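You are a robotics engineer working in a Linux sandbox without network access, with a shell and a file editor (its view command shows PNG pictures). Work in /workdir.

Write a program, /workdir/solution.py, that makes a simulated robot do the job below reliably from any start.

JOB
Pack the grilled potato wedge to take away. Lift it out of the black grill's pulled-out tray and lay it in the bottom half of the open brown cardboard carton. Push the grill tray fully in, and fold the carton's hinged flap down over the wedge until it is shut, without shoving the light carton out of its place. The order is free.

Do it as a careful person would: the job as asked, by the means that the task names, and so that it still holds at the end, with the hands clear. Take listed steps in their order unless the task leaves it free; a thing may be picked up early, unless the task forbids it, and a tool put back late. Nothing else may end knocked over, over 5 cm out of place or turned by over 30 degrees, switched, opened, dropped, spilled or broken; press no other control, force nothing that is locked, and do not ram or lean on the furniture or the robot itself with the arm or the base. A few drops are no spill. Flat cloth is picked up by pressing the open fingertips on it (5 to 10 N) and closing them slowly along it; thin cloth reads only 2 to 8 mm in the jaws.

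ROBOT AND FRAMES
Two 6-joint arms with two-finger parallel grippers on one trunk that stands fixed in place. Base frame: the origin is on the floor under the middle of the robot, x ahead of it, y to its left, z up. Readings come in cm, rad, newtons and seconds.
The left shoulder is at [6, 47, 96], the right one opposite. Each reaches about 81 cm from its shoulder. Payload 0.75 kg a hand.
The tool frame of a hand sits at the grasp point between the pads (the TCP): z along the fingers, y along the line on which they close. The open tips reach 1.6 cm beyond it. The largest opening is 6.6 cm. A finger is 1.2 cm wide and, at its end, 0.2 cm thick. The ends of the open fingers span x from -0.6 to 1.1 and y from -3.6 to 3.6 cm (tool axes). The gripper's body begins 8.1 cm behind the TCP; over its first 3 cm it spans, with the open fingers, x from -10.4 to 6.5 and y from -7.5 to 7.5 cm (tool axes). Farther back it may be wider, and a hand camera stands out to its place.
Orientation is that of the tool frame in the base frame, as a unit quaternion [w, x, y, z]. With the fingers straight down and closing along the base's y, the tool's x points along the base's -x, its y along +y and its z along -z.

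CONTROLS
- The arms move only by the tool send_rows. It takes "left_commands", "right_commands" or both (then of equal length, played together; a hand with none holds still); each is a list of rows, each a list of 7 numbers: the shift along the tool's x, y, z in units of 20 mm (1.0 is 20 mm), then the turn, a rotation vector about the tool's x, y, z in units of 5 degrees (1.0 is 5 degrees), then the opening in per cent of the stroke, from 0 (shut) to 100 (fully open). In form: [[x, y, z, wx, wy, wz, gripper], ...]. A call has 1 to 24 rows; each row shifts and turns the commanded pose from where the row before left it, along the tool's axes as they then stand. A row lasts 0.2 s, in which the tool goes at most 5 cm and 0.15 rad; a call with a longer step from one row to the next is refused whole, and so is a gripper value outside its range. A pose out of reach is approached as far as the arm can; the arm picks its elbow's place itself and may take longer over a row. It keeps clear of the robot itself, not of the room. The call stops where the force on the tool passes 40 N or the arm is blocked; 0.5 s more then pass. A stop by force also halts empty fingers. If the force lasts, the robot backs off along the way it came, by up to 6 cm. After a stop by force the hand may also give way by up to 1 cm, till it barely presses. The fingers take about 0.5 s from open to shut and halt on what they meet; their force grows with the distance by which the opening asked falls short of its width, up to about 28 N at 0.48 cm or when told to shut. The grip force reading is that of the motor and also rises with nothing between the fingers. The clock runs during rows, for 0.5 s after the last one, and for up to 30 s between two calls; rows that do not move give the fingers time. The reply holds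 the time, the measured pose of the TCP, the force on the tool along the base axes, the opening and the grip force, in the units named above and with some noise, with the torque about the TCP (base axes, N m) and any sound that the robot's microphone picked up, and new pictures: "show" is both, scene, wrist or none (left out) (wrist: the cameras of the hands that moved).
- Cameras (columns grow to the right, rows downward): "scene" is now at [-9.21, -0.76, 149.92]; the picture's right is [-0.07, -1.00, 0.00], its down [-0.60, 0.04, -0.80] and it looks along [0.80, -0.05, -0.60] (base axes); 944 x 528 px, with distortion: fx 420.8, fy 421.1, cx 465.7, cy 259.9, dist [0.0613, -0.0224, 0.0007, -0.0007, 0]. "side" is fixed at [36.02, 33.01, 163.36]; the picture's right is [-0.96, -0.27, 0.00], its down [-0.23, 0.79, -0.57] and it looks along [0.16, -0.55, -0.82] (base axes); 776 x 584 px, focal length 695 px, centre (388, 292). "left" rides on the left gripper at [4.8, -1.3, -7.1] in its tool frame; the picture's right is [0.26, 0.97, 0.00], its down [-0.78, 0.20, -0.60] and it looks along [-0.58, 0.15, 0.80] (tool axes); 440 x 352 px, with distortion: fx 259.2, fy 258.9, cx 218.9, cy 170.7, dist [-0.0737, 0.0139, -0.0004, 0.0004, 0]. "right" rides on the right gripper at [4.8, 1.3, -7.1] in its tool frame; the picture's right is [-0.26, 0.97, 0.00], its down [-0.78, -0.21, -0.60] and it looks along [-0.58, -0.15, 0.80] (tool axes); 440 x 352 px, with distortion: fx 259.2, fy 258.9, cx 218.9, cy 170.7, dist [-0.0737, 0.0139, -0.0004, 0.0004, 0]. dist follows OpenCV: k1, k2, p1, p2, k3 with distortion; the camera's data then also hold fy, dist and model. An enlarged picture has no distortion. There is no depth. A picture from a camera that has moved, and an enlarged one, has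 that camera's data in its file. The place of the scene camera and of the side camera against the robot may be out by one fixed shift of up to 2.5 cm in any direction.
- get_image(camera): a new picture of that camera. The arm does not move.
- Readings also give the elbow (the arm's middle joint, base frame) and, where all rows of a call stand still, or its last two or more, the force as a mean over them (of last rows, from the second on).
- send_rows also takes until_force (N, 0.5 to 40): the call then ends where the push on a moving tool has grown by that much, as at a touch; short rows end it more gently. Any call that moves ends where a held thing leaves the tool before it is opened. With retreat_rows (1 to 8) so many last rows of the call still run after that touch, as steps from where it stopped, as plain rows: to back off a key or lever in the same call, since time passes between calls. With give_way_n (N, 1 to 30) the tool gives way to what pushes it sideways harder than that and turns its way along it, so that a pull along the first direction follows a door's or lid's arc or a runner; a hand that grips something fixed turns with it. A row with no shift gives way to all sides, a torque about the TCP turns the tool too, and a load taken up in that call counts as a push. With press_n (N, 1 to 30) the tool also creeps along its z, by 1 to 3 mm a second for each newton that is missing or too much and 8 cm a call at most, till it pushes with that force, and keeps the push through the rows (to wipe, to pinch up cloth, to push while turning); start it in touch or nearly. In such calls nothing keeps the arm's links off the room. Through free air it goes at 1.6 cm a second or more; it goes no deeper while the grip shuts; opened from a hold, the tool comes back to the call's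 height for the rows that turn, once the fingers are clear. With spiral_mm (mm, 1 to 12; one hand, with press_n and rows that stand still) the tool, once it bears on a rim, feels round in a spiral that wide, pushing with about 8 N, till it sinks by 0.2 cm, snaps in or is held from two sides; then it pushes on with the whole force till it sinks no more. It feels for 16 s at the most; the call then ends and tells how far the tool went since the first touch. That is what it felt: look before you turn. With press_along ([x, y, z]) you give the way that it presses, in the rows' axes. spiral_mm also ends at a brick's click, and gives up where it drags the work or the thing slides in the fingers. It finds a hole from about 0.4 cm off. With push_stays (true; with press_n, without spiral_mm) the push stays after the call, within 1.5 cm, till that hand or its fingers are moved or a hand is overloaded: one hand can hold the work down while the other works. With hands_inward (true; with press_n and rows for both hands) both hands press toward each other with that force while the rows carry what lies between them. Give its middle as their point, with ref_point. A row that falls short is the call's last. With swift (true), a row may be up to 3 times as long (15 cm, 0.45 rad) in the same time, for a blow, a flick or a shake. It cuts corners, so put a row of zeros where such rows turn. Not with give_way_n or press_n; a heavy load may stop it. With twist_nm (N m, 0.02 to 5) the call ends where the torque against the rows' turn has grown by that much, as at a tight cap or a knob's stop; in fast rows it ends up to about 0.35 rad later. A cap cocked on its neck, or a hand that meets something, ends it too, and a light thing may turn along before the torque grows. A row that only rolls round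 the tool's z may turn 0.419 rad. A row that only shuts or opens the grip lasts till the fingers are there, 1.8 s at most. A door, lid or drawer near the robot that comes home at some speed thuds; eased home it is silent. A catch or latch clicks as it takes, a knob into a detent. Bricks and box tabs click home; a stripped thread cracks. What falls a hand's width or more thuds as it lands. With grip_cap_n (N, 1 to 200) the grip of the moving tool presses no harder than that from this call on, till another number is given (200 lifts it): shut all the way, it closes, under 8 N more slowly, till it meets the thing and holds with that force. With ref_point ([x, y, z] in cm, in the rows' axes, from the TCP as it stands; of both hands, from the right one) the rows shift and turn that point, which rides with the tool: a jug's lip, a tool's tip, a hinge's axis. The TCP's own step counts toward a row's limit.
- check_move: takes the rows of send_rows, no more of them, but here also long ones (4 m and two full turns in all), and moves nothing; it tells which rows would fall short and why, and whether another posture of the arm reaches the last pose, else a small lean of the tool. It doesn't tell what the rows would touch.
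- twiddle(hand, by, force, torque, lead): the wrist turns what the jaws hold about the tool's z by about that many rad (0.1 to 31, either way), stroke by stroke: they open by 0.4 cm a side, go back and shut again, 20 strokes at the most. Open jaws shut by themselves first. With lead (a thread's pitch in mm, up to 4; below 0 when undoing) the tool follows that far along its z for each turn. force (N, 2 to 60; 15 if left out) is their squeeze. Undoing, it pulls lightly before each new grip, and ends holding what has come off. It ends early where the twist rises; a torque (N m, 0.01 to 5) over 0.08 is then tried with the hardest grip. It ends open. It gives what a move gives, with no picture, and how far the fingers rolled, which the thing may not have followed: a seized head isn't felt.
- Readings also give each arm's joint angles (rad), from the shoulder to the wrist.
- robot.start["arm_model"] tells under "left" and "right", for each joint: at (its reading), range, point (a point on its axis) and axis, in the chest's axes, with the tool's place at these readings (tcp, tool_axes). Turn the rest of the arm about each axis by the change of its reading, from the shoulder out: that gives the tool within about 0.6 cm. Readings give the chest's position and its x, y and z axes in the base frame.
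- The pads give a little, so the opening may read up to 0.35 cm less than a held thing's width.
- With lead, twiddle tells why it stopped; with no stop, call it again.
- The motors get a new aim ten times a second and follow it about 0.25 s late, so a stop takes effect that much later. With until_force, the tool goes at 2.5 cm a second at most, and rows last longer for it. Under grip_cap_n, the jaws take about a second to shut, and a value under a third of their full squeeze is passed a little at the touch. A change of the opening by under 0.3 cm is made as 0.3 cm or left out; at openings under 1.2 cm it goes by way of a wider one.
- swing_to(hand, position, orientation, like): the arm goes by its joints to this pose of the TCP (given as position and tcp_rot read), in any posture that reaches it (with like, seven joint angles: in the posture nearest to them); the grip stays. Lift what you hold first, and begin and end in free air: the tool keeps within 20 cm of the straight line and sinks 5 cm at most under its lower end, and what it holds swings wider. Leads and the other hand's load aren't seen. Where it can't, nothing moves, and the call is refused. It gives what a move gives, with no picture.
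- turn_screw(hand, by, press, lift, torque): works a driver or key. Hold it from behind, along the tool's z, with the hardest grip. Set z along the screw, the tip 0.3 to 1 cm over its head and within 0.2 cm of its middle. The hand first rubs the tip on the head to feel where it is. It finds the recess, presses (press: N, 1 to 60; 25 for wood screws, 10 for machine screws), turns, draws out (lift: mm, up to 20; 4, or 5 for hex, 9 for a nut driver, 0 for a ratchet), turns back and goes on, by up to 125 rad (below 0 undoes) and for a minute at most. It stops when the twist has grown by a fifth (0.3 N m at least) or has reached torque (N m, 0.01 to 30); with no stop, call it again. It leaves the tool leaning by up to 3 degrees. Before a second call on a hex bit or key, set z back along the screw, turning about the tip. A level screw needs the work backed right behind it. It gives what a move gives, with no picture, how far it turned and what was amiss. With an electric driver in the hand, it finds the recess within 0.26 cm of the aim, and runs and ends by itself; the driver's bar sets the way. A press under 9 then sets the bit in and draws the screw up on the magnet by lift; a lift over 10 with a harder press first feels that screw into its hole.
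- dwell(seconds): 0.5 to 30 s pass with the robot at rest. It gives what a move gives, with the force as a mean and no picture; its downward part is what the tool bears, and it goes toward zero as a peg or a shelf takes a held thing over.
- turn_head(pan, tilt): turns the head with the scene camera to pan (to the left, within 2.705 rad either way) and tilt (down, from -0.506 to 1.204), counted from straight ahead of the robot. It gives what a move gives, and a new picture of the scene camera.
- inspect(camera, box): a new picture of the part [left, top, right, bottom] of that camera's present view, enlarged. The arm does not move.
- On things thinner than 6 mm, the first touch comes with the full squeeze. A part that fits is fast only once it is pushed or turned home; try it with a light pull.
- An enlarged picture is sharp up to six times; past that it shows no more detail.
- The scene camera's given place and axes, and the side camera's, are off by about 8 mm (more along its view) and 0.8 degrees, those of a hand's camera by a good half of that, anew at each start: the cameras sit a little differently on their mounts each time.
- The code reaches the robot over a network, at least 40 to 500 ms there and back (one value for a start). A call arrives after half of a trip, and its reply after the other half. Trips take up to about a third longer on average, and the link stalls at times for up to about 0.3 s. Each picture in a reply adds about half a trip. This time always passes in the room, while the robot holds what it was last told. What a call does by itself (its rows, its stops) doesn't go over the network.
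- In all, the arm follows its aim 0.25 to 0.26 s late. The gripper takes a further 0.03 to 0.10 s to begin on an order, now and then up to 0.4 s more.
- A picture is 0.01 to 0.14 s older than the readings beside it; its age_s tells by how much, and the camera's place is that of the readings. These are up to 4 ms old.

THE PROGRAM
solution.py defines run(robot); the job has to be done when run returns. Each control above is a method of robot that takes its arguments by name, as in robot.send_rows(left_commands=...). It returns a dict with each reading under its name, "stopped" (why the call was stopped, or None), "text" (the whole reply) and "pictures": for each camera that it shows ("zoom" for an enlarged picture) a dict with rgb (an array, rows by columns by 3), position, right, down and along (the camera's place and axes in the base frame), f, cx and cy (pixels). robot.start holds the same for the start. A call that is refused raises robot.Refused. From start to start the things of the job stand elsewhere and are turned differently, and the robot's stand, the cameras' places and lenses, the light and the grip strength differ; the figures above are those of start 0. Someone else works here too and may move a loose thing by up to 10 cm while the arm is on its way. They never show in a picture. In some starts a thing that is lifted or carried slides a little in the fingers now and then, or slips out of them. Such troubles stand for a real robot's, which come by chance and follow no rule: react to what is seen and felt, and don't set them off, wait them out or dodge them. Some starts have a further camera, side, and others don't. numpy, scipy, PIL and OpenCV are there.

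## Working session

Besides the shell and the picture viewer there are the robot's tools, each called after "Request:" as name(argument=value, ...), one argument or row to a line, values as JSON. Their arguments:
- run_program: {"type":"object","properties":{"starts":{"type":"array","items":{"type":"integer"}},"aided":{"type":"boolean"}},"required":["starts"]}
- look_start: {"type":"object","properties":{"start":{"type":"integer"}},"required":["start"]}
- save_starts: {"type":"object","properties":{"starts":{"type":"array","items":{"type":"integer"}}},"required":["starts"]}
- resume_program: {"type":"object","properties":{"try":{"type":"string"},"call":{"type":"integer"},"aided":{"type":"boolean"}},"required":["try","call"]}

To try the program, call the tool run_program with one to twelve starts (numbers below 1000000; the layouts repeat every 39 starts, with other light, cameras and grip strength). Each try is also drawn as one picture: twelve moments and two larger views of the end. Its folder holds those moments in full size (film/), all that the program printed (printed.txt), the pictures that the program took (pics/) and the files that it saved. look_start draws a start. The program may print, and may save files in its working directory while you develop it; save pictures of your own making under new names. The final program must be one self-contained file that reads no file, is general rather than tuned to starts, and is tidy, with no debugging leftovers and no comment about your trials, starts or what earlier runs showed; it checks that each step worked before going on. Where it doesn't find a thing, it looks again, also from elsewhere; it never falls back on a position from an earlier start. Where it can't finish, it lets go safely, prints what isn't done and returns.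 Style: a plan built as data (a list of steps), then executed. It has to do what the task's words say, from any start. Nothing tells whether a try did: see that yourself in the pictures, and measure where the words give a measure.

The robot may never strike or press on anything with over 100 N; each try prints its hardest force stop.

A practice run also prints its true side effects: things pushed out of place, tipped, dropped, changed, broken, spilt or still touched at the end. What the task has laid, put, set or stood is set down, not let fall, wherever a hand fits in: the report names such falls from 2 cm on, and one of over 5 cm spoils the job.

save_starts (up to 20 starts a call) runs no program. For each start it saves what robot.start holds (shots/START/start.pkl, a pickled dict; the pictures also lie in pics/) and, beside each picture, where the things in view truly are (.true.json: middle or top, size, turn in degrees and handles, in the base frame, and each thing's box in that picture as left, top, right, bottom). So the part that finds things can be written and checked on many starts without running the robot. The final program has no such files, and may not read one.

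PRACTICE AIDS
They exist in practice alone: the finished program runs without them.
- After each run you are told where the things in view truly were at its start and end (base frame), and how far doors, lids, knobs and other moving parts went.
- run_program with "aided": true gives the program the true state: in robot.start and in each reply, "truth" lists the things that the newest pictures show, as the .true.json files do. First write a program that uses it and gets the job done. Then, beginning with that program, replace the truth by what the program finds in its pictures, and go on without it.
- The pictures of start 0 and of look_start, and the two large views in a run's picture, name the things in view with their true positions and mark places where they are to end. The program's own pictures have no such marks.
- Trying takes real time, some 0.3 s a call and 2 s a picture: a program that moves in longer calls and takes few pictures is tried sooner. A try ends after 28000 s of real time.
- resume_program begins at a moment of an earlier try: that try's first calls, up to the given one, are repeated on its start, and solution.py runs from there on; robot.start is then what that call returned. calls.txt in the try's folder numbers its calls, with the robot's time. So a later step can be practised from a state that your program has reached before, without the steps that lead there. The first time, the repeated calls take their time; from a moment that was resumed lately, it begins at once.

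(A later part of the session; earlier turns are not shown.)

```bash
cd /workdir && sed -n 760,1180p solution.py
```

```text
        return poses

    def drawn_in(self, poses, limit=EASY_REACH + 1):
        """The poses, moved level toward the shoulder where the wrist would lie beyond the limit."""
        wrist = self.wrists(poses)
        out = length(wrist[..., :2])
        excess = np.maximum(out - np.sqrt(np.maximum(limit ** 2 - wrist[..., 2] ** 2, 1)), 0)
        return shifted(poses, -excess[..., None] * heading(bearing(wrist)))

    def strain(self, poses):
        """A cost for postures near the arm's limits; infinite beyond them."""
        _, _, elbow, roll, pitch, spin = np.moveaxis(np.abs(self.angles(poses)), -1, 0)
        span = (UPPER_ARM + FOREARM) * np.cos(elbow / 2)
        nearness = np.stack([(span - EASY_REACH) / (FULL_REACH - EASY_REACH), (20 - span) / 6, (roll - 1.3) / 0.9,
                             (pitch - 1.95) / 0.18, (0.5 - pitch) / 0.3, (spin - 2.6) / 0.3], -1)
        return np.where(nearness.max(-1) > 1, np.inf, 2 * (np.maximum(nearness, 0) ** 2).sum(-1))

    def spheres(self, poses, opening):
        """Centres and radii of the spheres that fill the fingers, the hand and the forearm at each pose."""
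        fingers = np.r_[FINGER + [0, opening / 2, 0, 0], (FINGER + [0, opening / 2, 0, 0]) * [1, -1, 1, 1]]
        hand = np.r_[fingers, BODY, [HAND_CAMERA * [1, self.sign, 1, 1]]]
        centres = poses[:, None, :3] + hand[:, :3] @ np.swapaxes(frames(poses), 1, 2)
        elbow, wrist, _, _ = linkage(self.angles(poses) + self.bias)
        forearm = self.shoulder + wrist[:, None] + np.linspace(0.13, 0.65, 5)[:, None] * (elbow - wrist)[:, None]
        return np.concatenate([centres, forearm], 1), np.r_[hand[:, 3], [3.6] * 5]

    def crowding(self, poses, opening, boxes, load=(), wider=1.0):
        """For each pose: 0 where every box has its margin, 1 where something touches, more where it cuts in."""
        centres, radii = self.spheres(poses, opening)
        bulk = np.where(np.arange(len(radii)) < 2 * len(FINGER), radii, np.inf)
        if len(load):
            carried = poses[:, None, :3] + load @ np.swapaxes(frames(poses), 1, 2)
            centres = np.concatenate([centres, carried], 1)
            radii, bulk = (np.r_[values, [Wedge.HALF_HEIGHT] * len(load)] for values in (radii, bulk))
        worst = np.zeros(len(poses))
        for box in boxes:
            gaps = (box.distance(centres) - radii)[:, bulk > box.touch]
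            worst = np.maximum(worst, 1 - gaps.min(1) / (box.margin * wider))
        return worst

    def shadows(self, margin):
        """Convex shapes round the whole arm as it stands, for telling what it hides in a picture."""
        centres, radii = self.spheres(self.pose[None], self.width)
        elbow, wrist, _, _ = linkage(self.read_angles + self.bias)
        ball = choices(*[(-1, 0, 1)] * 3).T
        ball = ball[length(ball) > 0]
        ball /= length(ball)[:, None]
        links = [self.shoulder + np.r_[a + ball * (4.5 + margin), b + ball * (4.5 + margin)]
                 for a, b in ((0 * elbow, elbow), (elbow, wrist))]
        return [centre + ball * (radius + margin) for centre, radius in zip(centres[0], radii)] + links

    def send(self, rows, show="none"):
        reply = self.robot.send_rows(**{f"{self.side}_commands": rows}, show=show, grip_cap_n=self.grip_cap)
        self.note(reply)
        if reply["stopped"] or "out of reach" in reply["text"]:
            self.reset_aim()
            raise Setback(f"the {self.side} arm was stopped: {reply['stopped'] or 'out of reach'}")
        return reply

    def rest(self, count, show="none"):
        return self.send([[0.0] * 6 + [100 * self.opening / STROKE]] * count, show)

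    def rows_to(self, angles):
        """The rows that take the aim to these joint angles, allowing for friction."""
        moving = np.abs(angles - self.goal) > 3e-4
        self.way = np.where(moving, np.sign(angles - self.goal), self.way)
        self.goal = angles
        _, _, place, frame = linkage(angles + friction_lead(angles, self.way) + self.trim)
        return self.rows_for(place + self.anchor, frame)

    def rows_for(self, place, frame):
        shift, swing = place - self.aim[0], Rotation.from_matrix(self.aim[1].T @ frame).as_rotvec()
        count = int(max(length(shift) / 4.5, length(swing) / 0.14)) + 1
        rows = [[*((self.aim[1] @ turn(swing * k / count)).T @ shift / count / 2),
                 *(np.degrees(swing) / count / 5), 100 * self.opening / STROKE] for k in range(count)]
        self.aim = (place, frame)
        return np.array(rows).tolist()

    def relax(self):
        """Takes the aim back to where the hand is, so that it touches without pressing."""
        rows = self.rows_for(self.read_place, self.read_frame)
        self.reset_aim()
        self.send(rows)

    def follow(self, poses, learn=True):
        """Moves through the poses, a row each. In free air, what is left over trims later aims."""
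        if np.isinf(self.strain(poses[-1:])).any() and length(self.wrists(poses[-1])) > FULL_REACH + 0.8:
            raise Setback(f"a pose lies beyond the {self.side} arm's reach")
        self.goal = self.read_angles if learn else self.goal
        rows = [row for angles in self.angles(poses) for row in self.rows_to(angles)]
        for first in range(0, len(rows), 24):
            self.send(rows[first:first + 24])
        if learn:
            self.trim = np.clip(self.trim + 0.7 * wrap(self.goal - self.read_angles), -0.03, 0.03)

    def glide(self, pose, step=1.0, stride=2.5):
        """A straight, careful move in short calls that ends close to the pose."""
        for stop in between(self.pose, self.unwound(pose), stride, 0.3):
            self.follow(between(self.pose, stop, step))
        self.settle(pose)

    def settle(self, pose, within=0.25):
        for _ in range(3):
            if length(self.place - pose[:3]) > within:
                self.follow(pose[None])

    def feel(self, pose, direction, free, limit, halts=1, lag=0.12, step=0.2):
        """Creeps on from a pose until something halts the hand; returns how far it got, or None.

        The hand has to stand still for so many steps and trail its aim by the lag, or by more within the free distance.
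        """
        start, reached, stood = (self.place - pose[:3]) @ direction, 0.0, 0
        for ahead in np.arange(1, round(limit / step) + 3) * step:
            self.follow(shifted(pose, direction * (start + ahead))[None], learn=False)
            before, reached = reached, (self.place - pose[:3]) @ direction - start
            stood = stood + 1 if reached - before < 0.4 * step else 0
            if stood >= halts and ahead - reached > (lag if start + reached > free else 0.8):
                self.relax()
                return start + reached
        return None

    def grip(self, opening, cap=200):
        self.opening, self.grip_cap = opening, cap
        self.rest(6 if cap == GRIP_FORCE else 2)

    def view(self):
        """A picture of the hand's camera, which is given in the tool frame."""
        picture = Picture(self.rest(1, show="wrist")["pictures"][self.side])
        picture.origin = (picture.origin - self.read_place) @ self.read_frame + self.mount
        picture.axes = self.read_frame.T @ picture.axes
        return picture

    def look(self):
        """A picture of the hand's camera, which is placed in the world."""
        picture = self.view()
        picture.origin = self.place + self.frame @ picture.origin
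        picture.axes = self.frame @ picture.axes
        picture.hide(self.shadows(0.4)[:2 * len(FINGER)])
        return picture

    def travel(self, pose, boxes, top):
        """Goes up, across and down to a pose, no higher than it takes to keep clear."""
        start, end = self.pose, self.unwound(pose)
        limit = max(EASY_REACH + 1, length(self.wrists(np.array([start, end]))).max())
        routes = []
        for height in np.r_[np.arange(min(start[2], end[2]), top, 1.5), top]:
            corners = [start] + [shifted(p, Z * max(height - p[2], 0)) for p in (start, end)] + [end]
            legs = [self.drawn_in(between(a, b, 2.0), limit) for a, b in zip(corners, corners[1:])
                    if length(a - b) > 0.01]
            path = np.concatenate(legs or [end[None]])
            crowd = self.crowding(path, max(self.opening, self.width), boxes, wider=1.7)
            awkward = np.isinf(self.strain(path)).sum()
            cost = 20 * crowd.max() ** 2 + (crowd ** 2).sum() + 0.1 * height + 0.5 * awkward
            routes.append((cost, len(routes), legs))
        for leg in min(routes)[2]:
            for part in np.array_split(leg, len(leg) // 12 + 1):
                self.follow(part)
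        self.settle(end)


# --------------------------------------------------------------------------------- choosing poses

PITCHES = np.arange(-4, 6) * 0.15
PINCH_ROLLS = (0.21, 0.26, 0.23, 0.19, 0.29)


@dataclass(frozen=True)
class Move:
    """A chosen hand pose with the way up from it; crowding is as Arm.crowding gives it."""
    pose: np.ndarray
    back: np.ndarray
    crowding: float
    cost: float

    def backed(self, arm, distance):
        limit = max(EASY_REACH + 1, length(arm.wrists(self.pose)))
        return arm.drawn_in(shifted(self.pose, self.back * distance), limit)


@dataclass(frozen=True)
class Hold:
    """The hand's lean against the level wedge, and how far from the wedge's middle it grips."""
    pitch: float
    roll: float
    shift: float = 0.0

    @property
    def load(self):
        """Points along the wedge, in the tool frame."""
        along = np.array([-np.cos(self.pitch), 0, np.sin(self.pitch)])
        up = np.array([-np.sin(self.pitch), 0, -np.cos(self.pitch)])
        return lower_corner(self.pitch) + 0.7 * up + (np.linspace(-2.8, 2.8, 5) - self.shift)[:, None] * along


def lower_corner(pitch):
    """The part of the fingers' ends that is lowest at this pitch, in the tool frame."""
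    return TIP + 0.6 * np.clip(np.asarray(pitch) / 0.15, -1, 1)[..., None] * X


def resting(poses, height, opening, load=()):
    """The poses, raised or lowered till the lowest part of the fingers or their load is at this height."""
    up = frames(poses)[..., 2, :]
    lowest = up @ TIP - 0.6 * np.abs(up[..., 0]) - (opening / 2 + 0.2) * np.abs(up[..., 1])
    if len(load):
        lowest = np.minimum(lowest, (up @ load.T).min(-1) - Wedge.HALF_HEIGHT)
    return shifted(poses, (height - lowest - poses[..., 2])[..., None] * Z)


def cheapest(arm, poses, backs, costs, opening, boxes, load=(), keep=200):
    """The best move and its index, once strain and crowding at each pose and above it are added to the costs."""
    costs, crowd = costs + arm.strain(poses), np.full(len(poses), np.inf)
    total = crowd.copy()
    live = np.flatnonzero(np.isfinite(costs))
    if len(live):
        crowd[live] = arm.crowding(poses[live], opening, boxes, load)
        live = live[np.argsort(costs[live] + 12 * crowd[live] ** 2)[:keep]]
        limit = np.maximum(EASY_REACH + 1, length(arm.wrists(poses[live])))
        for distance in (3, 6, 9, 13):
            raised = arm.drawn_in(shifted(poses[live], backs[live] * distance), limit)
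            crowd[live] = np.maximum(crowd[live], arm.crowding(raised, opening, boxes, load))
            costs[live] += np.minimum(arm.strain(raised), 10) / 4
        total[live] = costs[live] + 12 * crowd[live] ** 2
    best = total.argmin()
    return Move(poses[best], backs[best], crowd[best], total[best]), best


def plan_laying(arm, carton, boxes, hold, changes, yaw_now=None):
    """The best pose for setting the wedge down on the carton's floor; changes are those of pitch to try."""
    yaw, change, rocking, spot = choices(np.radians(np.arange(0, 360, 15)), changes, (-0.2, 0, 0.2), range(9))
    aside = np.where(spot > 0, 1.3, 0)[:, None] * heading(carton.yaw + spot * np.pi / 4)
    poses = poses_at(carton.base + aside, yaw, hold.pitch + change, hold.roll + rocking, hold.load.mean(0))
    poses = arm.unwound(resting(poses, carton.base[2] + Carton.THICKNESS, 2 * Wedge.HALF_WIDTH, hold.load))
    costs = 6 * np.abs(change) + 4 * np.abs(rocking) + 0.4 * (spot > 0)
    costs += 0 if yaw_now is None else 0.4 * np.abs(poses[:, 3] - yaw_now)
    return cheapest(arm, poses, np.tile(Z, (len(poses), 1)), costs, RELEASE_OPENING, boxes, hold.load, keep=80)[0]


def best_pinch(arm, wedge, carton, boxes, costs, side, skew, pitch, roll, shift, aside):
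    """The cheapest of many ways to stand the open fingers round the wedge, and its hold.

    The grip turns the wedge into line with the fingers, which must not swing it against the carton.
    """
    yaw = wedge.yaw + np.pi * (side < 0)
    spot = wedge.foot + shift[:, None] * heading(yaw) + aside[:, None] * heading(yaw + np.pi / 2)
    poses = poses_at(spot, yaw + skew, pitch, -side * roll, lower_corner(pitch))
    poses = arm.unwound(resting(poses, wedge.foot[2], PINCH_OPENING))
    gripped = spot + (np.linspace(-0.5, 0.5, 5)[:, None] * Wedge.LENGTH - shift)[..., None] * heading(yaw + skew)
    costs = costs + 4 * np.maximum(2.2 - carton.gap(gripped).min(0), 0) ** 2 + 0.2 * np.abs(arm.angles(poses)[:, 5])
    backs = heading(yaw + skew) * -np.sin(pitch)[:, None] + np.cos(pitch)[:, None] * Z
    if carton.gap(wedge.foot) < 4:
        backs = -frames(poses)[..., 2]
    move, best = cheapest(arm, poses, backs, costs, PINCH_OPENING, boxes)
    return move, Hold(pitch[best], -side[best] * roll[best], shift[best])


def plan_grasp(arm, wedge, carton, boxes, lost, later):
    """A pinch that will carry the wedge, once so many have lost it; later is the further cost by side and pitch.

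    One side of the wedge slopes, so the hand rolls to bring the finger on the skin side lower. Without pitch
    the whole end of the other finger bears on the slope, which counts for more with every loss.
    """
    roll = PINCH_ROLLS[lost % len(PINCH_ROLLS)]
    ways = choices((1, -1), (-0.4, -0.2, 0, 0.2, 0.4), PITCHES, [roll], (-1.3, -0.7, 0, 0.7, 1.3), [0])
    side, skew, pitch, _, shift, _ = ways
    costs = (6 * np.abs(skew) + 2.5 * pitch ** 2 + min(1 + lost, 4) * (pitch != 0) + 1.5 * shift ** 2
             + [later.get(key, 0) for key in zip(side, pitch)])
    return best_pinch(arm, wedge, carton, boxes, costs, *ways)


def plan_catch(arm, wedge, carton, boxes):
    """A pinch that is good enough to slide the wedge along on what it lies on."""
    ways = choices((1, -1), np.arange(-2, 3) * 0.4, np.arange(-3, 5) * 0.22, (-0.35, -0.15, 0, 0.18, 0.35),
                   np.arange(-3, 4) * 0.75, (-0.45, 0, 0.45))
    _, skew, pitch, roll, shift, aside = ways
    costs = 3 * skew ** 2 + pitch ** 2 + 3 * np.abs(roll - 0.18) + 0.4 * shift ** 2 + 2 * np.abs(aside)
    return best_pinch(arm, wedge, carton, boxes, costs, *ways)


def plan_slide(arm, wedge, hold, grill, boxes):
    """The level shift of the hand that takes a caught wedge to where the fingers have most room."""
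    distance, angle = choices((3, 5, 7, 9), np.arange(16) * np.pi / 8)
    shifts = distance[:, None] * heading(angle)
    on_the_way = np.max([arm.crowding(shifted(arm.pose, share * shifts), arm.width, boxes, hold.load)
                         for share in (1.5 / distance[:, None], 0.5, 0.75, 1)], axis=0)
    count, there = np.ones(len(shifts)), []
    for side in (1, -1):
        yaw = wedge.yaw + np.pi * (side < 0)
        poses = arm.unwound(poses_at(wedge.foot + shifts, yaw * count, 0 * count, -side * PINCH_ROLLS[0] * count, TIP))
        there.append(3 * arm.crowding(arm.drawn_in(poses), PINCH_OPENING + 2, boxes, wider=2)
                     + 0.3 * np.minimum(arm.strain(poses), 4))
    costs = (12 * on_the_way ** 2 + np.min(there, axis=0) + 0.1 * distance
             + np.minimum(arm.strain(shifted(arm.pose, shifts)), 20)
             + np.maximum(-Grill.TABLE_EDGE - grill.local(wedge.foot + shifts)[:, 0], 0))
    return shifts[costs.argmin()]


def eased(corners, step):
    """A path past the corners, with rounded turns, that starts and ends slowly."""
    path = np.concatenate([corners[:1] * 2] + [between(a, b, step, 0.12) for a, b in zip(corners, corners[1:])]
                          + [corners[-1:] * 2])
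    return (path[:-2] + path[1:-1] + path[2:])[1:] / 3


def plan_carry(arm, end, load, carton, grill, boxes):
    """A level path to over the end pose, as low as will clear the rims, so that a slip does no harm."""
    start, table = arm.pose, carton.base[2]
    boxes = boxes + carton.bottom_boxes(margin=1.1) + carton.flap_boxes()
    limit = max(EASY_REACH + 1, length(arm.wrists(np.array([start, end]))).max())
    detours = [[]] + [[np.r_[carton.base + radius * heading(angle), start[3:] + share * (end - start)[3:]]]
                      for radius, angle, share in choices((12, 17), np.arange(12) * np.pi / 6, (0.2, 0.6, 1)).T]
    best = (np.inf, None)
    for height in (4.7, 7, 11, 15, 19, 23):
        for detour in detours:
            path = np.r_[[start], eased([start, *detour, end], 2.6)]
            path = arm.drawn_in(resting(path, table + height, 2 * Wedge.HALF_WIDTH, load), limit)
            over_edge = (grill.local(path[:, :3])[:, 0] < -Grill.TABLE_EDGE).sum()
            cost = 0.35 * height + 0.12 * len(path) + over_edge + 2 * np.isinf(arm.strain(path)).sum()
            if cost < best[0]:
                ends = np.r_[between(start, path[0], 2), between(path[-1], end, 2)]
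                cost += 20 * max(arm.crowding(path, arm.width, boxes, load).max(),
                                 arm.crowding(ends, arm.width, boxes, load).max() - 0.3) ** 2
                best = min(best, (cost, path), key=lambda route: route[0])
    return best[1]


def plan_push(arm, grill, boxes):
    """Poses of the shut fingers just before the tray's front and just short of where it is in."""
    options = []
    for left, first, last in choices((0, -6, 6), (-0.15, 0, 0.15, 0.3), (0.3, 0.45, 0.6)).T:
        tips = np.array([grill.at(-Grill.TRAY_LIP - back, left, 1.3) for back in (max(grill.out, 0) + 3.4, 3)])
        start, end = arm.unwound(poses_at(tips, np.full(2, grill.yaw), np.array([first, last]), np.zeros(2), TIP))
        path = np.r_[between(shifted(start, 8 * Z), start, 2), between(start, shifted(end, 2.5 * grill.axes[:, 0]), 2)]
        cost = 12 * arm.crowding(path, 0, boxes).max() ** 2 + arm.strain(path).max()
        options.append((cost + 0.05 * abs(left) + last - first, len(options), start, end))
    cost, _, start, end = min(options)
    if cost > 15:
        raise Setback("there is no room for the hand before the tray")
    return start, end


def on_flap(arm, carton, turns, aside, gap=0.0):
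    """Poses that lay the shut fingers against the flap's top; turns are the last three numbers of each pose."""
    axes, top = carton.flap_axes, carton.flap_boxes()[0]
    outward = np.interp(carton.flap, (1.0, 1.9), (10.6, 10.0))
    poses = np.c_[carton.hinge + (aside[:, None] * Y + [outward, 0, Carton.FLAP_DEPTH]) @ axes.T, turns]
    tools = np.swapaxes(frames(poses), 1, 2)
    poses[:, :3] -= TIP @ tools
    fingers = np.r_[FINGER, FINGER * [1, -1, 1, 1]]
    for _ in range(4):
        depth = (fingers[:, 3] - top.distance(poses[:, None, :3] + fingers[:, :3] @ tools)).max(1)
        poses = shifted(poses, np.maximum(depth, 0)[:, None] * axes[:, 2])
    return arm.unwound(shifted(poses, gap * axes[:, 2]))


def plan_folding(arm, carton, boxes, final):
    """The cost of this arm's best stroke that folds the flap to the final angle, and its poses from behind the flap."""
    spin, toward, along, aside = choices(np.arange(12) * np.pi / 6, np.arange(-3, 4) * 0.2, np.arange(-5, 6) * 0.25,
                                         (-3.3, 0, 3.3))
    lean = toward[:, None] * heading(carton.yaw) + along[:, None] * heading(carton.yaw + np.pi / 2)
    turns = np.c_[carton.yaw + spin, lean[:, :2]]
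    glancing = np.maximum(carton.flap - 1.4 - toward - 0.4 * np.abs(along), 0)
    costs = 20 * glancing ** 2 + toward ** 2 + 1.5 * along ** 2 + 0.2 * np.abs(aside)
    stages = ([(carton.flap, 2.5, 0)] + [(flap, 0, 0) for flap in np.linspace(final, carton.flap, 6)]
              + [(carton.flap, 2.5, 4), (carton.flap, 2.5, 8)])
    crowd, strain = np.zeros((2, len(costs)))
    for count, (flap, gap, lift) in enumerate(stages):
        live = np.argsort(costs + strain + 12 * crowd ** 2)[:400 if count else None]
        costs[np.setdiff1d(np.arange(len(costs)), live)] = np.inf
        stage = replace(carton, flap=flap)
        poses = on_flap(arm, stage, turns[live], aside[live], gap)
        poses = arm.drawn_in(shifted(poses, lift * Z), FULL_REACH - 1) if lift else poses
        strain[live] = np.maximum(strain[live], arm.strain(poses) + 0.1 * np.abs(arm.angles(poses)[:, 5]))
        flap_boxes = [replace(box, margin=1.5, touch=0 if lift else 2) for box in stage.flap_boxes()]
        crowd[live] = np.maximum(crowd[live], arm.crowding(poses, 0, boxes + stage.bottom_boxes() + flap_boxes))
    costs += strain + 12 * crowd ** 2
    best = [costs.argmin()]
    flaps = np.linspace(carton.flap, final, int(abs(carton.flap - final) / 0.06) + 2)
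    arc = [(carton.flap, gap) for gap in (2.5, 1.8, 1.2, 0.6)] + [(flap, 0) for flap in flaps]
    return costs.min(), np.concatenate([on_flap(arm, replace(carton, flap=flap), turns[best], aside[best], gap)
                                        for flap, gap in arc])


def plan_view(arm, target, distance, boxes, screens=()):
    """A pose from which the hand's camera sees the target clear of the fingers and of the screens."""
    swing, pitch = choices(np.linspace(-1, 1, 9), np.linspace(-0.6, 0.6, 9))
    camera, sight = np.array([4.8, -1.3 * arm.sign, -7.1]), distance * np.array([-0.36, 0.12 * arm.sign, 0.925])
    poses = arm.unwound(poses_at(target, bearing(target - arm.shoulder) + swing, pitch, 0 * pitch, camera + sight))
    costs = (np.abs(swing) + 2 * np.abs(pitch) + 3 * arm.strain(poses)
             + 30 * arm.crowding(poses, STROKE, boxes, wider=2.5) ** 2)
    rays = target - np.linspace(0.05, 0.8, 25)[:, None, None] * (frames(poses) @ sight)
    costs += 3 * (2 - np.min([np.full(len(poses), 2), *(box.distance(rays).min(0) for box in screens)], axis=0))
    if np.isinf(costs.min()):
        raise Setback(f"the {arm.side} hand cannot get a view of the place")
    return poses[costs.argmin()]


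# ------------------------------------------------------------------------- what the robot knows

WORKTOP_AIM = np.array([42.0, -12.0, 80.0])
HEAD_SWEEP = ((0, 0), (0.35, -0.1), (-0.35, -0.1), (0, -0.3))
BENCH_FRONT, BENCH_TOP = 17.5, -12.7
FLAP_OPEN, FLAP_AJAR = np.radians([85, 110, 135]), np.radians([0, 25, 55])


class Job:
    """The robot, and the things as they were last seen."""

    def __init__(self, robot):
        self.robot = robot
        self.arms = [Arm(robot, "right"), Arm(robot, "left")]
        self.scene = Picture(robot.start["pictures"]["scene"])
        self.carton = self.grill = self.table = self.wedge = None
        self.carrier, self.hold, self.taken_at = self.arms[0], None, None
        self.pinches = self.slides = self.misses = 0
        self.mirages = []
        self.laid = self.packed = self.tray_home = self.flap_home = False

    @property
    def top(self):
        """A height for the TCP that clears everything on the worktop."""
        return self.table + 27
```

```bash
cd /workdir && sed -n 1180,1690p solution.py
```

```text
        return self.table + 27

    def fixtures(self):
        bench = self.arms[0].shoulder * [0, 0, 1] + self.arms[0].offset * [1, 1, 0]
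        return [Box.spanning(self.table * Z, np.eye(3), (0, -100, -10), (100, 100, 0), 1.5, touch=1.0),
                Box.spanning(bench, np.eye(3), (-40, -62, BENCH_TOP - 5), (BENCH_FRONT, 62, BENCH_TOP), 2.0),
                *self.grill.body_boxes()]

    def obstacles(self):
        return self.fixtures() + self.grill.tray_boxes() + self.carton.boxes()

    def travel(self, arm, pose):
        """Takes one empty hand to a pose, with the other out of its way."""
        for other in self.arms:
            if other is not arm:
                self.park(other)
        arm.travel(pose, self.obstacles(), self.top)

    def carry(self, pose):
        """Takes the held wedge, low and smoothly, to over a pose."""
        arm, boxes = self.carrier, self.fixtures() + self.grill.tray_boxes()
        path = plan_carry(arm, pose, self.hold.load, self.carton, self.grill, boxes)
        arm.follow(eased([arm.pose, path[0]], 1.5))
        arm.follow(path[1:])

    def set_down(self, pose):
        """Lowers the held wedge till it rests, near this pose, and lets go of it."""
        arm, above = self.carrier, shifted(pose, 1.2 * Z)
        arm.follow(eased([arm.pose, above], 1.5))
        arm.settle(above, 0.5)
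        if arm.feel(above, -Z, 0.3, 3) is None:
            raise Setback("the wedge did not come to rest")
        arm.grip(RELEASE_OPENING)
        arm.glide(shifted(arm.pose, 2 * Z))

    def park(self, arm):
        """Takes a hand out of the way: with the wedge, to over where that was taken from."""
        if arm.holding:
            self.carry(self.taken_at)
        elif self.grill is None and not arm.parked:
            arm.follow(between(arm.pose, arm.rest_pose, 3))
        elif not arm.parked:
            arm.travel(arm.rest_pose, self.obstacles(), self.top)

    def back_off(self, arm, distance=8):
        """Takes a hand up and away from what it was working at, by the way with most room."""
        ways = [Z + share * away for share in (0, 0.5, 1.5) for away in (-arm.frame[:, 2], -self.grill.axes[:, 0])]
        ends = [arm.drawn_in(shifted(arm.pose, way * distance / length(way)), FULL_REACH - 1) for way in ways]
        paths = [between(arm.pose, end, 1.5) for end in ends]
        arm.follow(min(paths, key=lambda path: (arm.crowding(path, arm.width, self.obstacles()) ** 2).sum()))

    def seen(self, data):
        picture = Picture(data)
        for arm in self.arms:
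            picture.hide(arm.shadows(1.5 if arm.aligned else 4))
        return picture

    def aim_head(self, pan, tilt):
        sight = WORKTOP_AIM - self.scene.origin
        reply = self.robot.turn_head(pan=float(bearing(sight) + pan),
                                     tilt=float(min(np.arctan2(-sight[2], length(sight[:2])) + tilt, 1.2)))
        self.scene = self.seen(reply["pictures"]["scene"])

    def look(self, centre, half_width):
        """An enlarged picture of the scene camera round a point."""
        size = np.array(self.scene.hidden.shape[::-1])
        half = size * min(half_width * self.scene.scale(centre) / size[0], 0.5)
        middle = np.clip(self.scene.project(centre), half, size - half)
        box = [int(edge) for edge in (*(middle - half), *(middle + half))]
        return self.seen(self.robot.inspect(camera="scene", box=box)["pictures"]["zoom"])

    def carton_stays(self):
        """Looks whether the carton still stands as last seen, and keeps what it sees if so.

        The angle of a flap that an arm partly hides can't be told, and is left as it was.
        """
        picture = self.look(self.carton.middle, 30)
        flap = picture.cover(self.carton.hulls()[1:])
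        swing = 1e-4 if (flap & picture.hidden).sum() > 0.03 * flap.sum() else 0.2
        fit = fit_carton(picture, self.carton, np.zeros(8), [1, 1, 0.1, 0.1, swing] + [1e-4] * 3, picture.origin)
        stays = fit.overlap > 0.8 and fit.carton.differs(self.carton) < 1.2
        if stays and fit.good:
            self.carton = fit.carton
        return stays

    def find_carton(self):
        """Finds the carton anew. At first it is open, and its foot gives the height of the worktop."""
        first = self.grill is None
        table, spread = (WORKTOP_AIM[2], 3) if first else (self.table, 0.1)
        for sweep in HEAD_SWEEP:
            self.aim_head(*sweep)
            for pixels in map(pixels_of, patches(self.scene.tan > TAN)[:3]):
                middle = self.scene.cast(pixels.mean(0), table + 5)
                if len(pixels) < 50 * self.scene.scale(middle) ** 2 or length(middle - WORKTOP_AIM) > 55:
                    continue
                picture = self.look(middle, 30)
                fit = max((search_carton(picture, middle - 5 * Z, flaps, spread)
                           for flaps in ([FLAP_OPEN] if first else [FLAP_OPEN, FLAP_AJAR])), key=lambda fit: fit.merit)
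                if fit.good:
                    self.carton, self.table = fit.carton, fit.carton.base[2] if first else table
                    return
            for arm in self.arms:
                self.park(arm)
        raise Setback("the carton is not to be seen")

    def update_carton(self):
        """Returns whether the carton has moved, having found it again if so."""
        moved = not self.carton_stays()
        if moved:
            self.find_carton()
        return moved

    def find_grill(self):
        for sweep in HEAD_SWEEP:
            self.aim_head(*sweep)
            rough, _ = locate_grill(self.scene, self.table)
            picture = self.look(rough.at(0, 0, 4), 42)
            grill, quality = locate_grill(picture, self.table, rough)
            out, clearness = tray_travel(picture, grill)
            if quality > 0.45 and clearness > 0.08:
                self.grill = replace(grill, out=out)
                return
        raise Setback("the grill and its tray are not to be seen")

    def wedge_in(self, picture, passed_over=()):
        """The loose wedge in a picture, if there is one apart from the places to pass over."""
        return next((wedge for wedge in loose_wedges(picture, self.carton, self.grill)
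                     if all(length(wedge.foot - place) > 2.5 for place in passed_over)), None)

    def seen_again(self, picture):
        """The wedge as a closer picture shows it. If it isn't there, far views of that place are no longer trusted."""
        for wedge in loose_wedges(picture, self.carton, self.grill):
            if length(wedge.foot - self.wedge.foot) < 4:
                return wedge
        self.mirages.append(self.wedge.foot)
        raise Setback("the wedge is no longer where it was seen")

    def look_from_above(self, arm, place, distance):
        self.travel(arm, plan_view(arm, place, distance, self.obstacles(), self.carton.boxes()))
        if arm.opening != STROKE:
            arm.grip(STROKE)
        return arm.look()

    def look_in_carton(self):
        """Looks whether the wedge lies in the carton; a fainter mark will do once it was felt to rest there."""
        self.update_carton()
        for distance in (24, 29):
            mark = floor_mark(self.look_from_above(self.carrier, self.carton.base, distance), self.carton)
            self.packed = mark > (0.018 if self.laid else 0.032)
            if self.packed:
                break
        return self.packed

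    def find_wedge(self):
        """Looks from where the cameras are, then from above; None if the wedge has got into the carton."""
        places = [self.grill.at(-9, left, Grill.TRAY_FLOOR) for left in (0, 22, -10, 45)]
        pictures = [self.carrier.look()] + [self.look(place, 36) for place in places[:2]]
        sightings = filter(None, [self.wedge_in(picture, self.mirages) for picture in pictures])
        wedge = max(sightings, key=lambda wedge: min(wedge.seen, 5.5), default=None)
        if self.pinches and not (wedge and self.grill.in_tray(wedge.foot)) and self.look_in_carton():
            return None
        if wedge:
            return wedge
        round_carton = self.carton.base + 9 * heading(self.carton.yaw + np.arange(4) * np.pi / 2)
        for place in [self.wedge.foot] * bool(self.wedge) + places + list(round_carton):
            arm = min(self.arms, key=lambda arm: length(arm.shoulder - place) + 20 * (not arm.aligned))
            self.align(arm)
            wedge = (self.wedge_in(self.look_from_above(arm, place, 30))
                     or self.wedge_in(self.look(place, 36), self.mirages))
            if wedge:
                return wedge
        raise Setback("the wedge is not to be seen")

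    def align(self, arm):
        """Learns where the hand truly is and how it is turned, from its view of the carton."""
        for distance in (33, 38, 29, 35):
            if arm.aligned:
                return
            arm.grip(STROKE)
            self.travel(arm, plan_view(arm, self.carton.middle, distance, self.obstacles()))
            if self.update_carton():
                continue
            fit = sight_carton(arm.look(), self.carton, arm.place, 1.5 if self.arms[0].aligned else 2.5)
            error = self.carton.base - fit.carton.base
            if fit.good and length(arm.offset + error) < 6.5 and length(fit.twist) < 0.25:
                arm.calibrate(arm.place + error, turn(fit.twist) @ arm.frame)
                for other in self.arms:
                    other.offset = other.offset if other.aligned else arm.offset
        if not arm.aligned:
            raise Setback(f"the {arm.side} hand's camera does not show the carton where the scene camera does")


# --------------------------------------------------------------------------------------- the steps

def clear_view(job):
    """Opens and parks both hands, and lets each camera find its place from the fingers."""
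    for arm in job.arms:
        arm.grip(STROKE)
        job.park(arm)
        offset, quality = finger_offset(arm.view(), arm.width / 2)
        if quality > 0.5:
            arm.mount = arm.mount + offset


def hands_clear(job):
    return all(arm.parked for arm in job.arms)


def survey(job):
    job.find_carton()
    job.find_grill()
    job.align(job.arms[0])


def surveyed(job):
    return job.arms[0].aligned


def approach(job, arm, pinch):
    """Comes down over the wedge, looking on the way; returns the pinch as the last look corrects it."""
    for distance in (11, 5.5, 2.8):
        if distance > 10:
            arm.grip(STROKE)
            job.travel(arm, pinch.backed(arm, distance))
        else:
            arm.glide(pinch.backed(arm, distance))
        seen = job.seen_again(arm.look())
        along = heading(seen.yaw)
        slack = max(Wedge.LENGTH - seen.seen - 0.3, 0) / 2
        error = seen.foot - job.wedge.foot
        error -= along * np.clip(error @ along, -slack, slack)
        swing = wrap(seen.yaw - job.wedge.yaw)
        if length(error) > 2 or abs(swing if distance > 10 else wrap(2 * swing) / 2) > 0.3:
            raise Setback("the wedge lies otherwise than it first seemed")
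        job.wedge = replace(job.wedge, foot=job.wedge.foot + error)
        pinch = replace(pinch, pose=shifted(pinch.pose, error))
        if arm.opening != PINCH_OPENING:
            arm.grip(PINCH_OPENING)
    return pinch


def take_hold(job, arm, pinch, hold):
    """Stands the fingertips round the wedge, which also tells their true height, and closes them gently."""
    job.align(arm)
    job.carrier, job.hold = arm, hold
    pose = approach(job, arm, pinch).pose
    arm.glide(shifted(pose, 1.5 * Z))
    depth = arm.feel(pose, -Z, -0.8, 3)
    if depth is None or depth < -0.9 - 0.3 * job.misses:
        job.misses += 1
        raise Setback("the fingertips did not come to rest beside the wedge")
    arm.grip(0, GRIP_FORCE)
    if not arm.holding:
        raise Setback("the fingers closed without the wedge")
    arm.offset = arm.offset + np.clip(depth, -0.8, 0.4) * Z
    job.taken_at = arm.pose


def best_arm(job, plan):
    """The right arm with its plan, unless that is poor and the left arm's is clearly better."""
    right, left = job.arms
    first = plan(right)
    second = plan(left) if first[0].cost > 6 else first
    return (left, *second) if second[0].cost < first[0].cost - 3 else (right, *first)


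def slide_wedge(job):
    """Catches the wedge wherever the fingers fit and slides it to where it can be gripped well."""
    job.slides += 1
    arm, catch, hold = best_arm(job, lambda arm: plan_catch(arm, job.wedge, job.carton, job.obstacles()))
    if catch.crowding > (1.3 if job.grill.in_tray(job.wedge.foot) else 0.9):
        raise Setback("there is no room for the fingers round the wedge")
    take_hold(job, arm, catch, hold)
    end = shifted(arm.pose, plan_slide(arm, job.wedge, hold, job.grill, job.obstacles()) + 0.1 * Z)
    arm.follow(between(arm.pose, end, 0.6), learn=False)
    arm.grip(PINCH_OPENING)
    job.back_off(arm)


def make_room(job):
    """Finds the wedge. If the fingers have no room round it, moves it, or first the tray if it lies beside that."""
    job.update_carton()
    job.wedge = job.find_wedge()
    if not (has_room(job) or job.grill.in_tray(job.wedge.foot) or job.tray_home) and tray_free(job):
        push_tray(job)
        job.wedge = job.find_wedge()
    if not has_room(job):
        slide_wedge(job)
        job.wedge = job.find_wedge()


def has_room(job):
    """Whether a good pinch is within reach, if one is needed; less will do after a slide than after a miss."""
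    if job.packed:
        return True
    grasp = best_arm(job, lambda arm: plan_grasp(arm, job.wedge, job.carton, job.obstacles(), job.pinches, {}))[1]
    return grasp.crowding < 1 and grasp.cost < max(3 + 3 * job.slides - job.misses, 2)


def pick_up_wedge(job):
    boxes = job.obstacles()

    def plan(arm):
        holds = {(side, pitch): Hold(pitch, -side * PINCH_ROLLS[0]) for side in (1, -1) for pitch in PITCHES}
        later = {key: min(plan_laying(arm, job.carton, boxes, hold, (-0.3, -0.15, 0, 0.15, 0.3)).cost, 30)
                 for key, hold in holds.items()}
        return plan_grasp(arm, job.wedge, job.carton, boxes, job.pinches, later)

    arm, grasp, hold = best_arm(job, plan)
    if grasp.crowding > 1:
        raise Setback("there is no room for the fingers round the wedge")
    take_hold(job, arm, grasp, hold)
    job.pinches, job.laid = job.pinches + 1, False
    rise = np.array([0.1, 0.2, 0.35, 0.55, 0.8, 1.1, 1.4, 1.7, 1.95, 2.1])[:, None] * grasp.back / grasp.back[2]
    arm.follow(shifted(arm.pose, rise))


def wedge_held(job):
    job.carrier.rest(1)
    return job.carrier.holding


def lay_wedge(job):
    arm = job.carrier
    job.update_carton()
    laying = plan_laying(arm, job.carton, job.obstacles(), job.hold, np.arange(-4, 5) * 0.1, arm.pose[3])
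    if laying.crowding > 1:
        raise Setback("there is no room for the hand in the carton")
    job.carry(laying.pose)
    if not job.carton_stays():
        raise Setback("the carton is no longer where it was seen")
    job.set_down(laying.pose)
    job.laid = True
    arm.glide(laying.backed(arm, 9))


def wedge_in_carton(job):
    return job.look_in_carton()


def wedge_loose(job):
    return not job.packed


def tray_free(job):
    """Whether the tray can slide in without catching the flap, which may overhang its rim."""
    return min(box.distance(job.carton.hulls()[1]).min() for box in job.grill.tray_boxes()) > 2


def push_tray(job):
    arm, grill = job.arms[0], job.grill
    start, end = plan_push(arm, grill, job.fixtures() + job.carton.boxes())
    arm.grip(0, SHUT_FORCE)
    job.travel(arm, shifted(start, 6 * Z))
    arm.glide(start)
    arm.follow(between(start, end, 0.8), learn=False)
    depth = arm.feel(end, grill.axes[:, 0], 0.5, 6, halts=2, lag=0.3)
    job.tray_home = depth is not None and depth > 0.5
    job.grill = replace(grill, out=0.0)
    arm.glide(shifted(end, 2 * Z))
    job.park(arm)


def tray_in(job):
    job.find_grill()
    return job.tray_home and job.grill.out < 1.5


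def tray_out(job):
    return not tray_in(job)


def fold_stroke(job):
    """Folds the flap till about shut, or part of the way where that is easier; returns the arm and its last pose."""
    job.update_carton()
    boxes = job.fixtures() + job.grill.tray_boxes()
    finals = (0.0, 1.1) if job.carton.flap > 1.4 else (0.0,)
    cost, _, final, arm = min(
        (plan_folding(arm, job.carton, boxes, final)[0] + 2 * final + (not arm.aligned), arm.sign, final, arm)
        for arm in job.arms for final in finals)
    if cost > 25:
        raise Setback("neither hand can get behind the flap")
    job.align(arm)
    _, stroke = plan_folding(arm, job.carton, boxes, final)
    arm.grip(0, SHUT_FORCE)
    job.travel(arm, stroke[0])
    if not job.carton_stays():
        raise Setback("the carton is no longer where it was seen")
    swing = stroke[1:] if final else stroke[1:-2]
    for part in np.array_split(swing, len(swing) // 12 + 1):
        arm.follow(part)
    job.carton = replace(job.carton, flap=final)
    return arm, stroke[-1]


def fold_flap(job):
    """Folds the flap down and presses it lightly till it lies on the rim."""
    arm, end = fold_stroke(job)
    if job.carton.flap:
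        job.back_off(arm, 4)
        arm, end = fold_stroke(job)
    depth = arm.feel(end, -Z, -1.0, 3.5, halts=2, lag=0.45)
    job.flap_home = depth is not None and depth > -1.0
    arm.glide(shifted(arm.pose, 3 * Z))
    job.park(arm)


def flap_shut(job):
    job.update_carton()
    return job.flap_home and job.carton.flap < 0.12


def free_hands(job):
    """Lifts any empty hand that is still down among the things."""
    for arm in job.arms:
        if job.grill is not None and not arm.holding and arm.tip[2] < job.table + 9:
            job.back_off(arm)


def hands_free(job):
    return job.grill is None or all(arm.holding or arm.tip[2] > job.table + 4 for arm in job.arms)


def let_go(job):
    """Puts a wedge that is still held back where it was taken from, and parks both hands."""
    if job.carrier.holding:
        job.carry(job.taken_at)
        job.set_down(job.taken_at)
    free_hands(job)
    for arm in job.arms:
        job.park(arm)


# ---------------------------------------------------------------------------------------- the plan

@dataclass(frozen=True)
class Step:
    """Act does the step and check tells whether it worked; a step that is not due is left out."""
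    name: str
    act: Callable
    check: Callable
    tries: int
    due: Callable = lambda job: True


SEARCH = Step("find the wedge and make room round it", make_room, has_room, 14, due=wedge_loose)
PLAN = [
    Step("clear the view", clear_view, hands_clear, 3),
    Step("find the carton and the grill", survey, surveyed, 3),
    SEARCH,
    Step("lift the wedge out", pick_up_wedge, wedge_held, 30, due=wedge_loose),
    Step("lay the wedge in the carton", lay_wedge, wedge_in_carton, 12, due=wedge_loose),
    Step("push the tray in", push_tray, tray_in, 3, due=tray_free),
    Step("fold the flap shut", fold_flap, flap_shut, 4),
    Step("push the tray in", push_tray, tray_in, 3, due=tray_out),
]
RECOVER = Step("free the hands", free_hands, hands_free, 2)
FINISH = Step("let go and take the hands clear", let_go, hands_clear, 3)


def attempt(job, step):
    """Runs a step and its check once if it is due, and returns whether all is well."""
    try:
        if step.due(job):
            step.act(job)
            if not step.check(job):
                raise Setback("its check failed")
    except (Setback, job.robot.Refused, ValueError) as trouble:
        print(f"{step.name}: {trouble}")
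        return False
    return True


def insist(job, step):
    return any(attempt(job, step) for _ in range(step.tries))


def execute(job, plan):
    """Works through the plan and returns the names of the steps that are left undone.

    A lost wedge sends it back to the search, and nothing is shut before the wedge is packed.
    """
    index, failures, undone = 0, [0] * len(plan), set()
    while index < len(plan):
        step = plan[index]
        if attempt(job, step):
            undone.discard(step.name)
            index += 1
            continue
        undone.add(step.name)
        failures[index] += 1
        insist(job, RECOVER)
        if failures[index] == step.tries:
            if not job.packed:
                break
            index += 1
        elif step.due is wedge_loose and not job.carrier.holding:
            index = plan.index(SEARCH)
    return undone | {step.name for step in plan[index:]}


def run(robot):
    job = Job(robot)
    undone = execute(job, PLAN)
    if not insist(job, FINISH):
        undone.add(FINISH.name)
    if undone:
        print("Not done: " + "; ".join(sorted(undone)))
    else:
        print("Done: the wedge is in the carton, the tray is in and the flap is shut.")
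```

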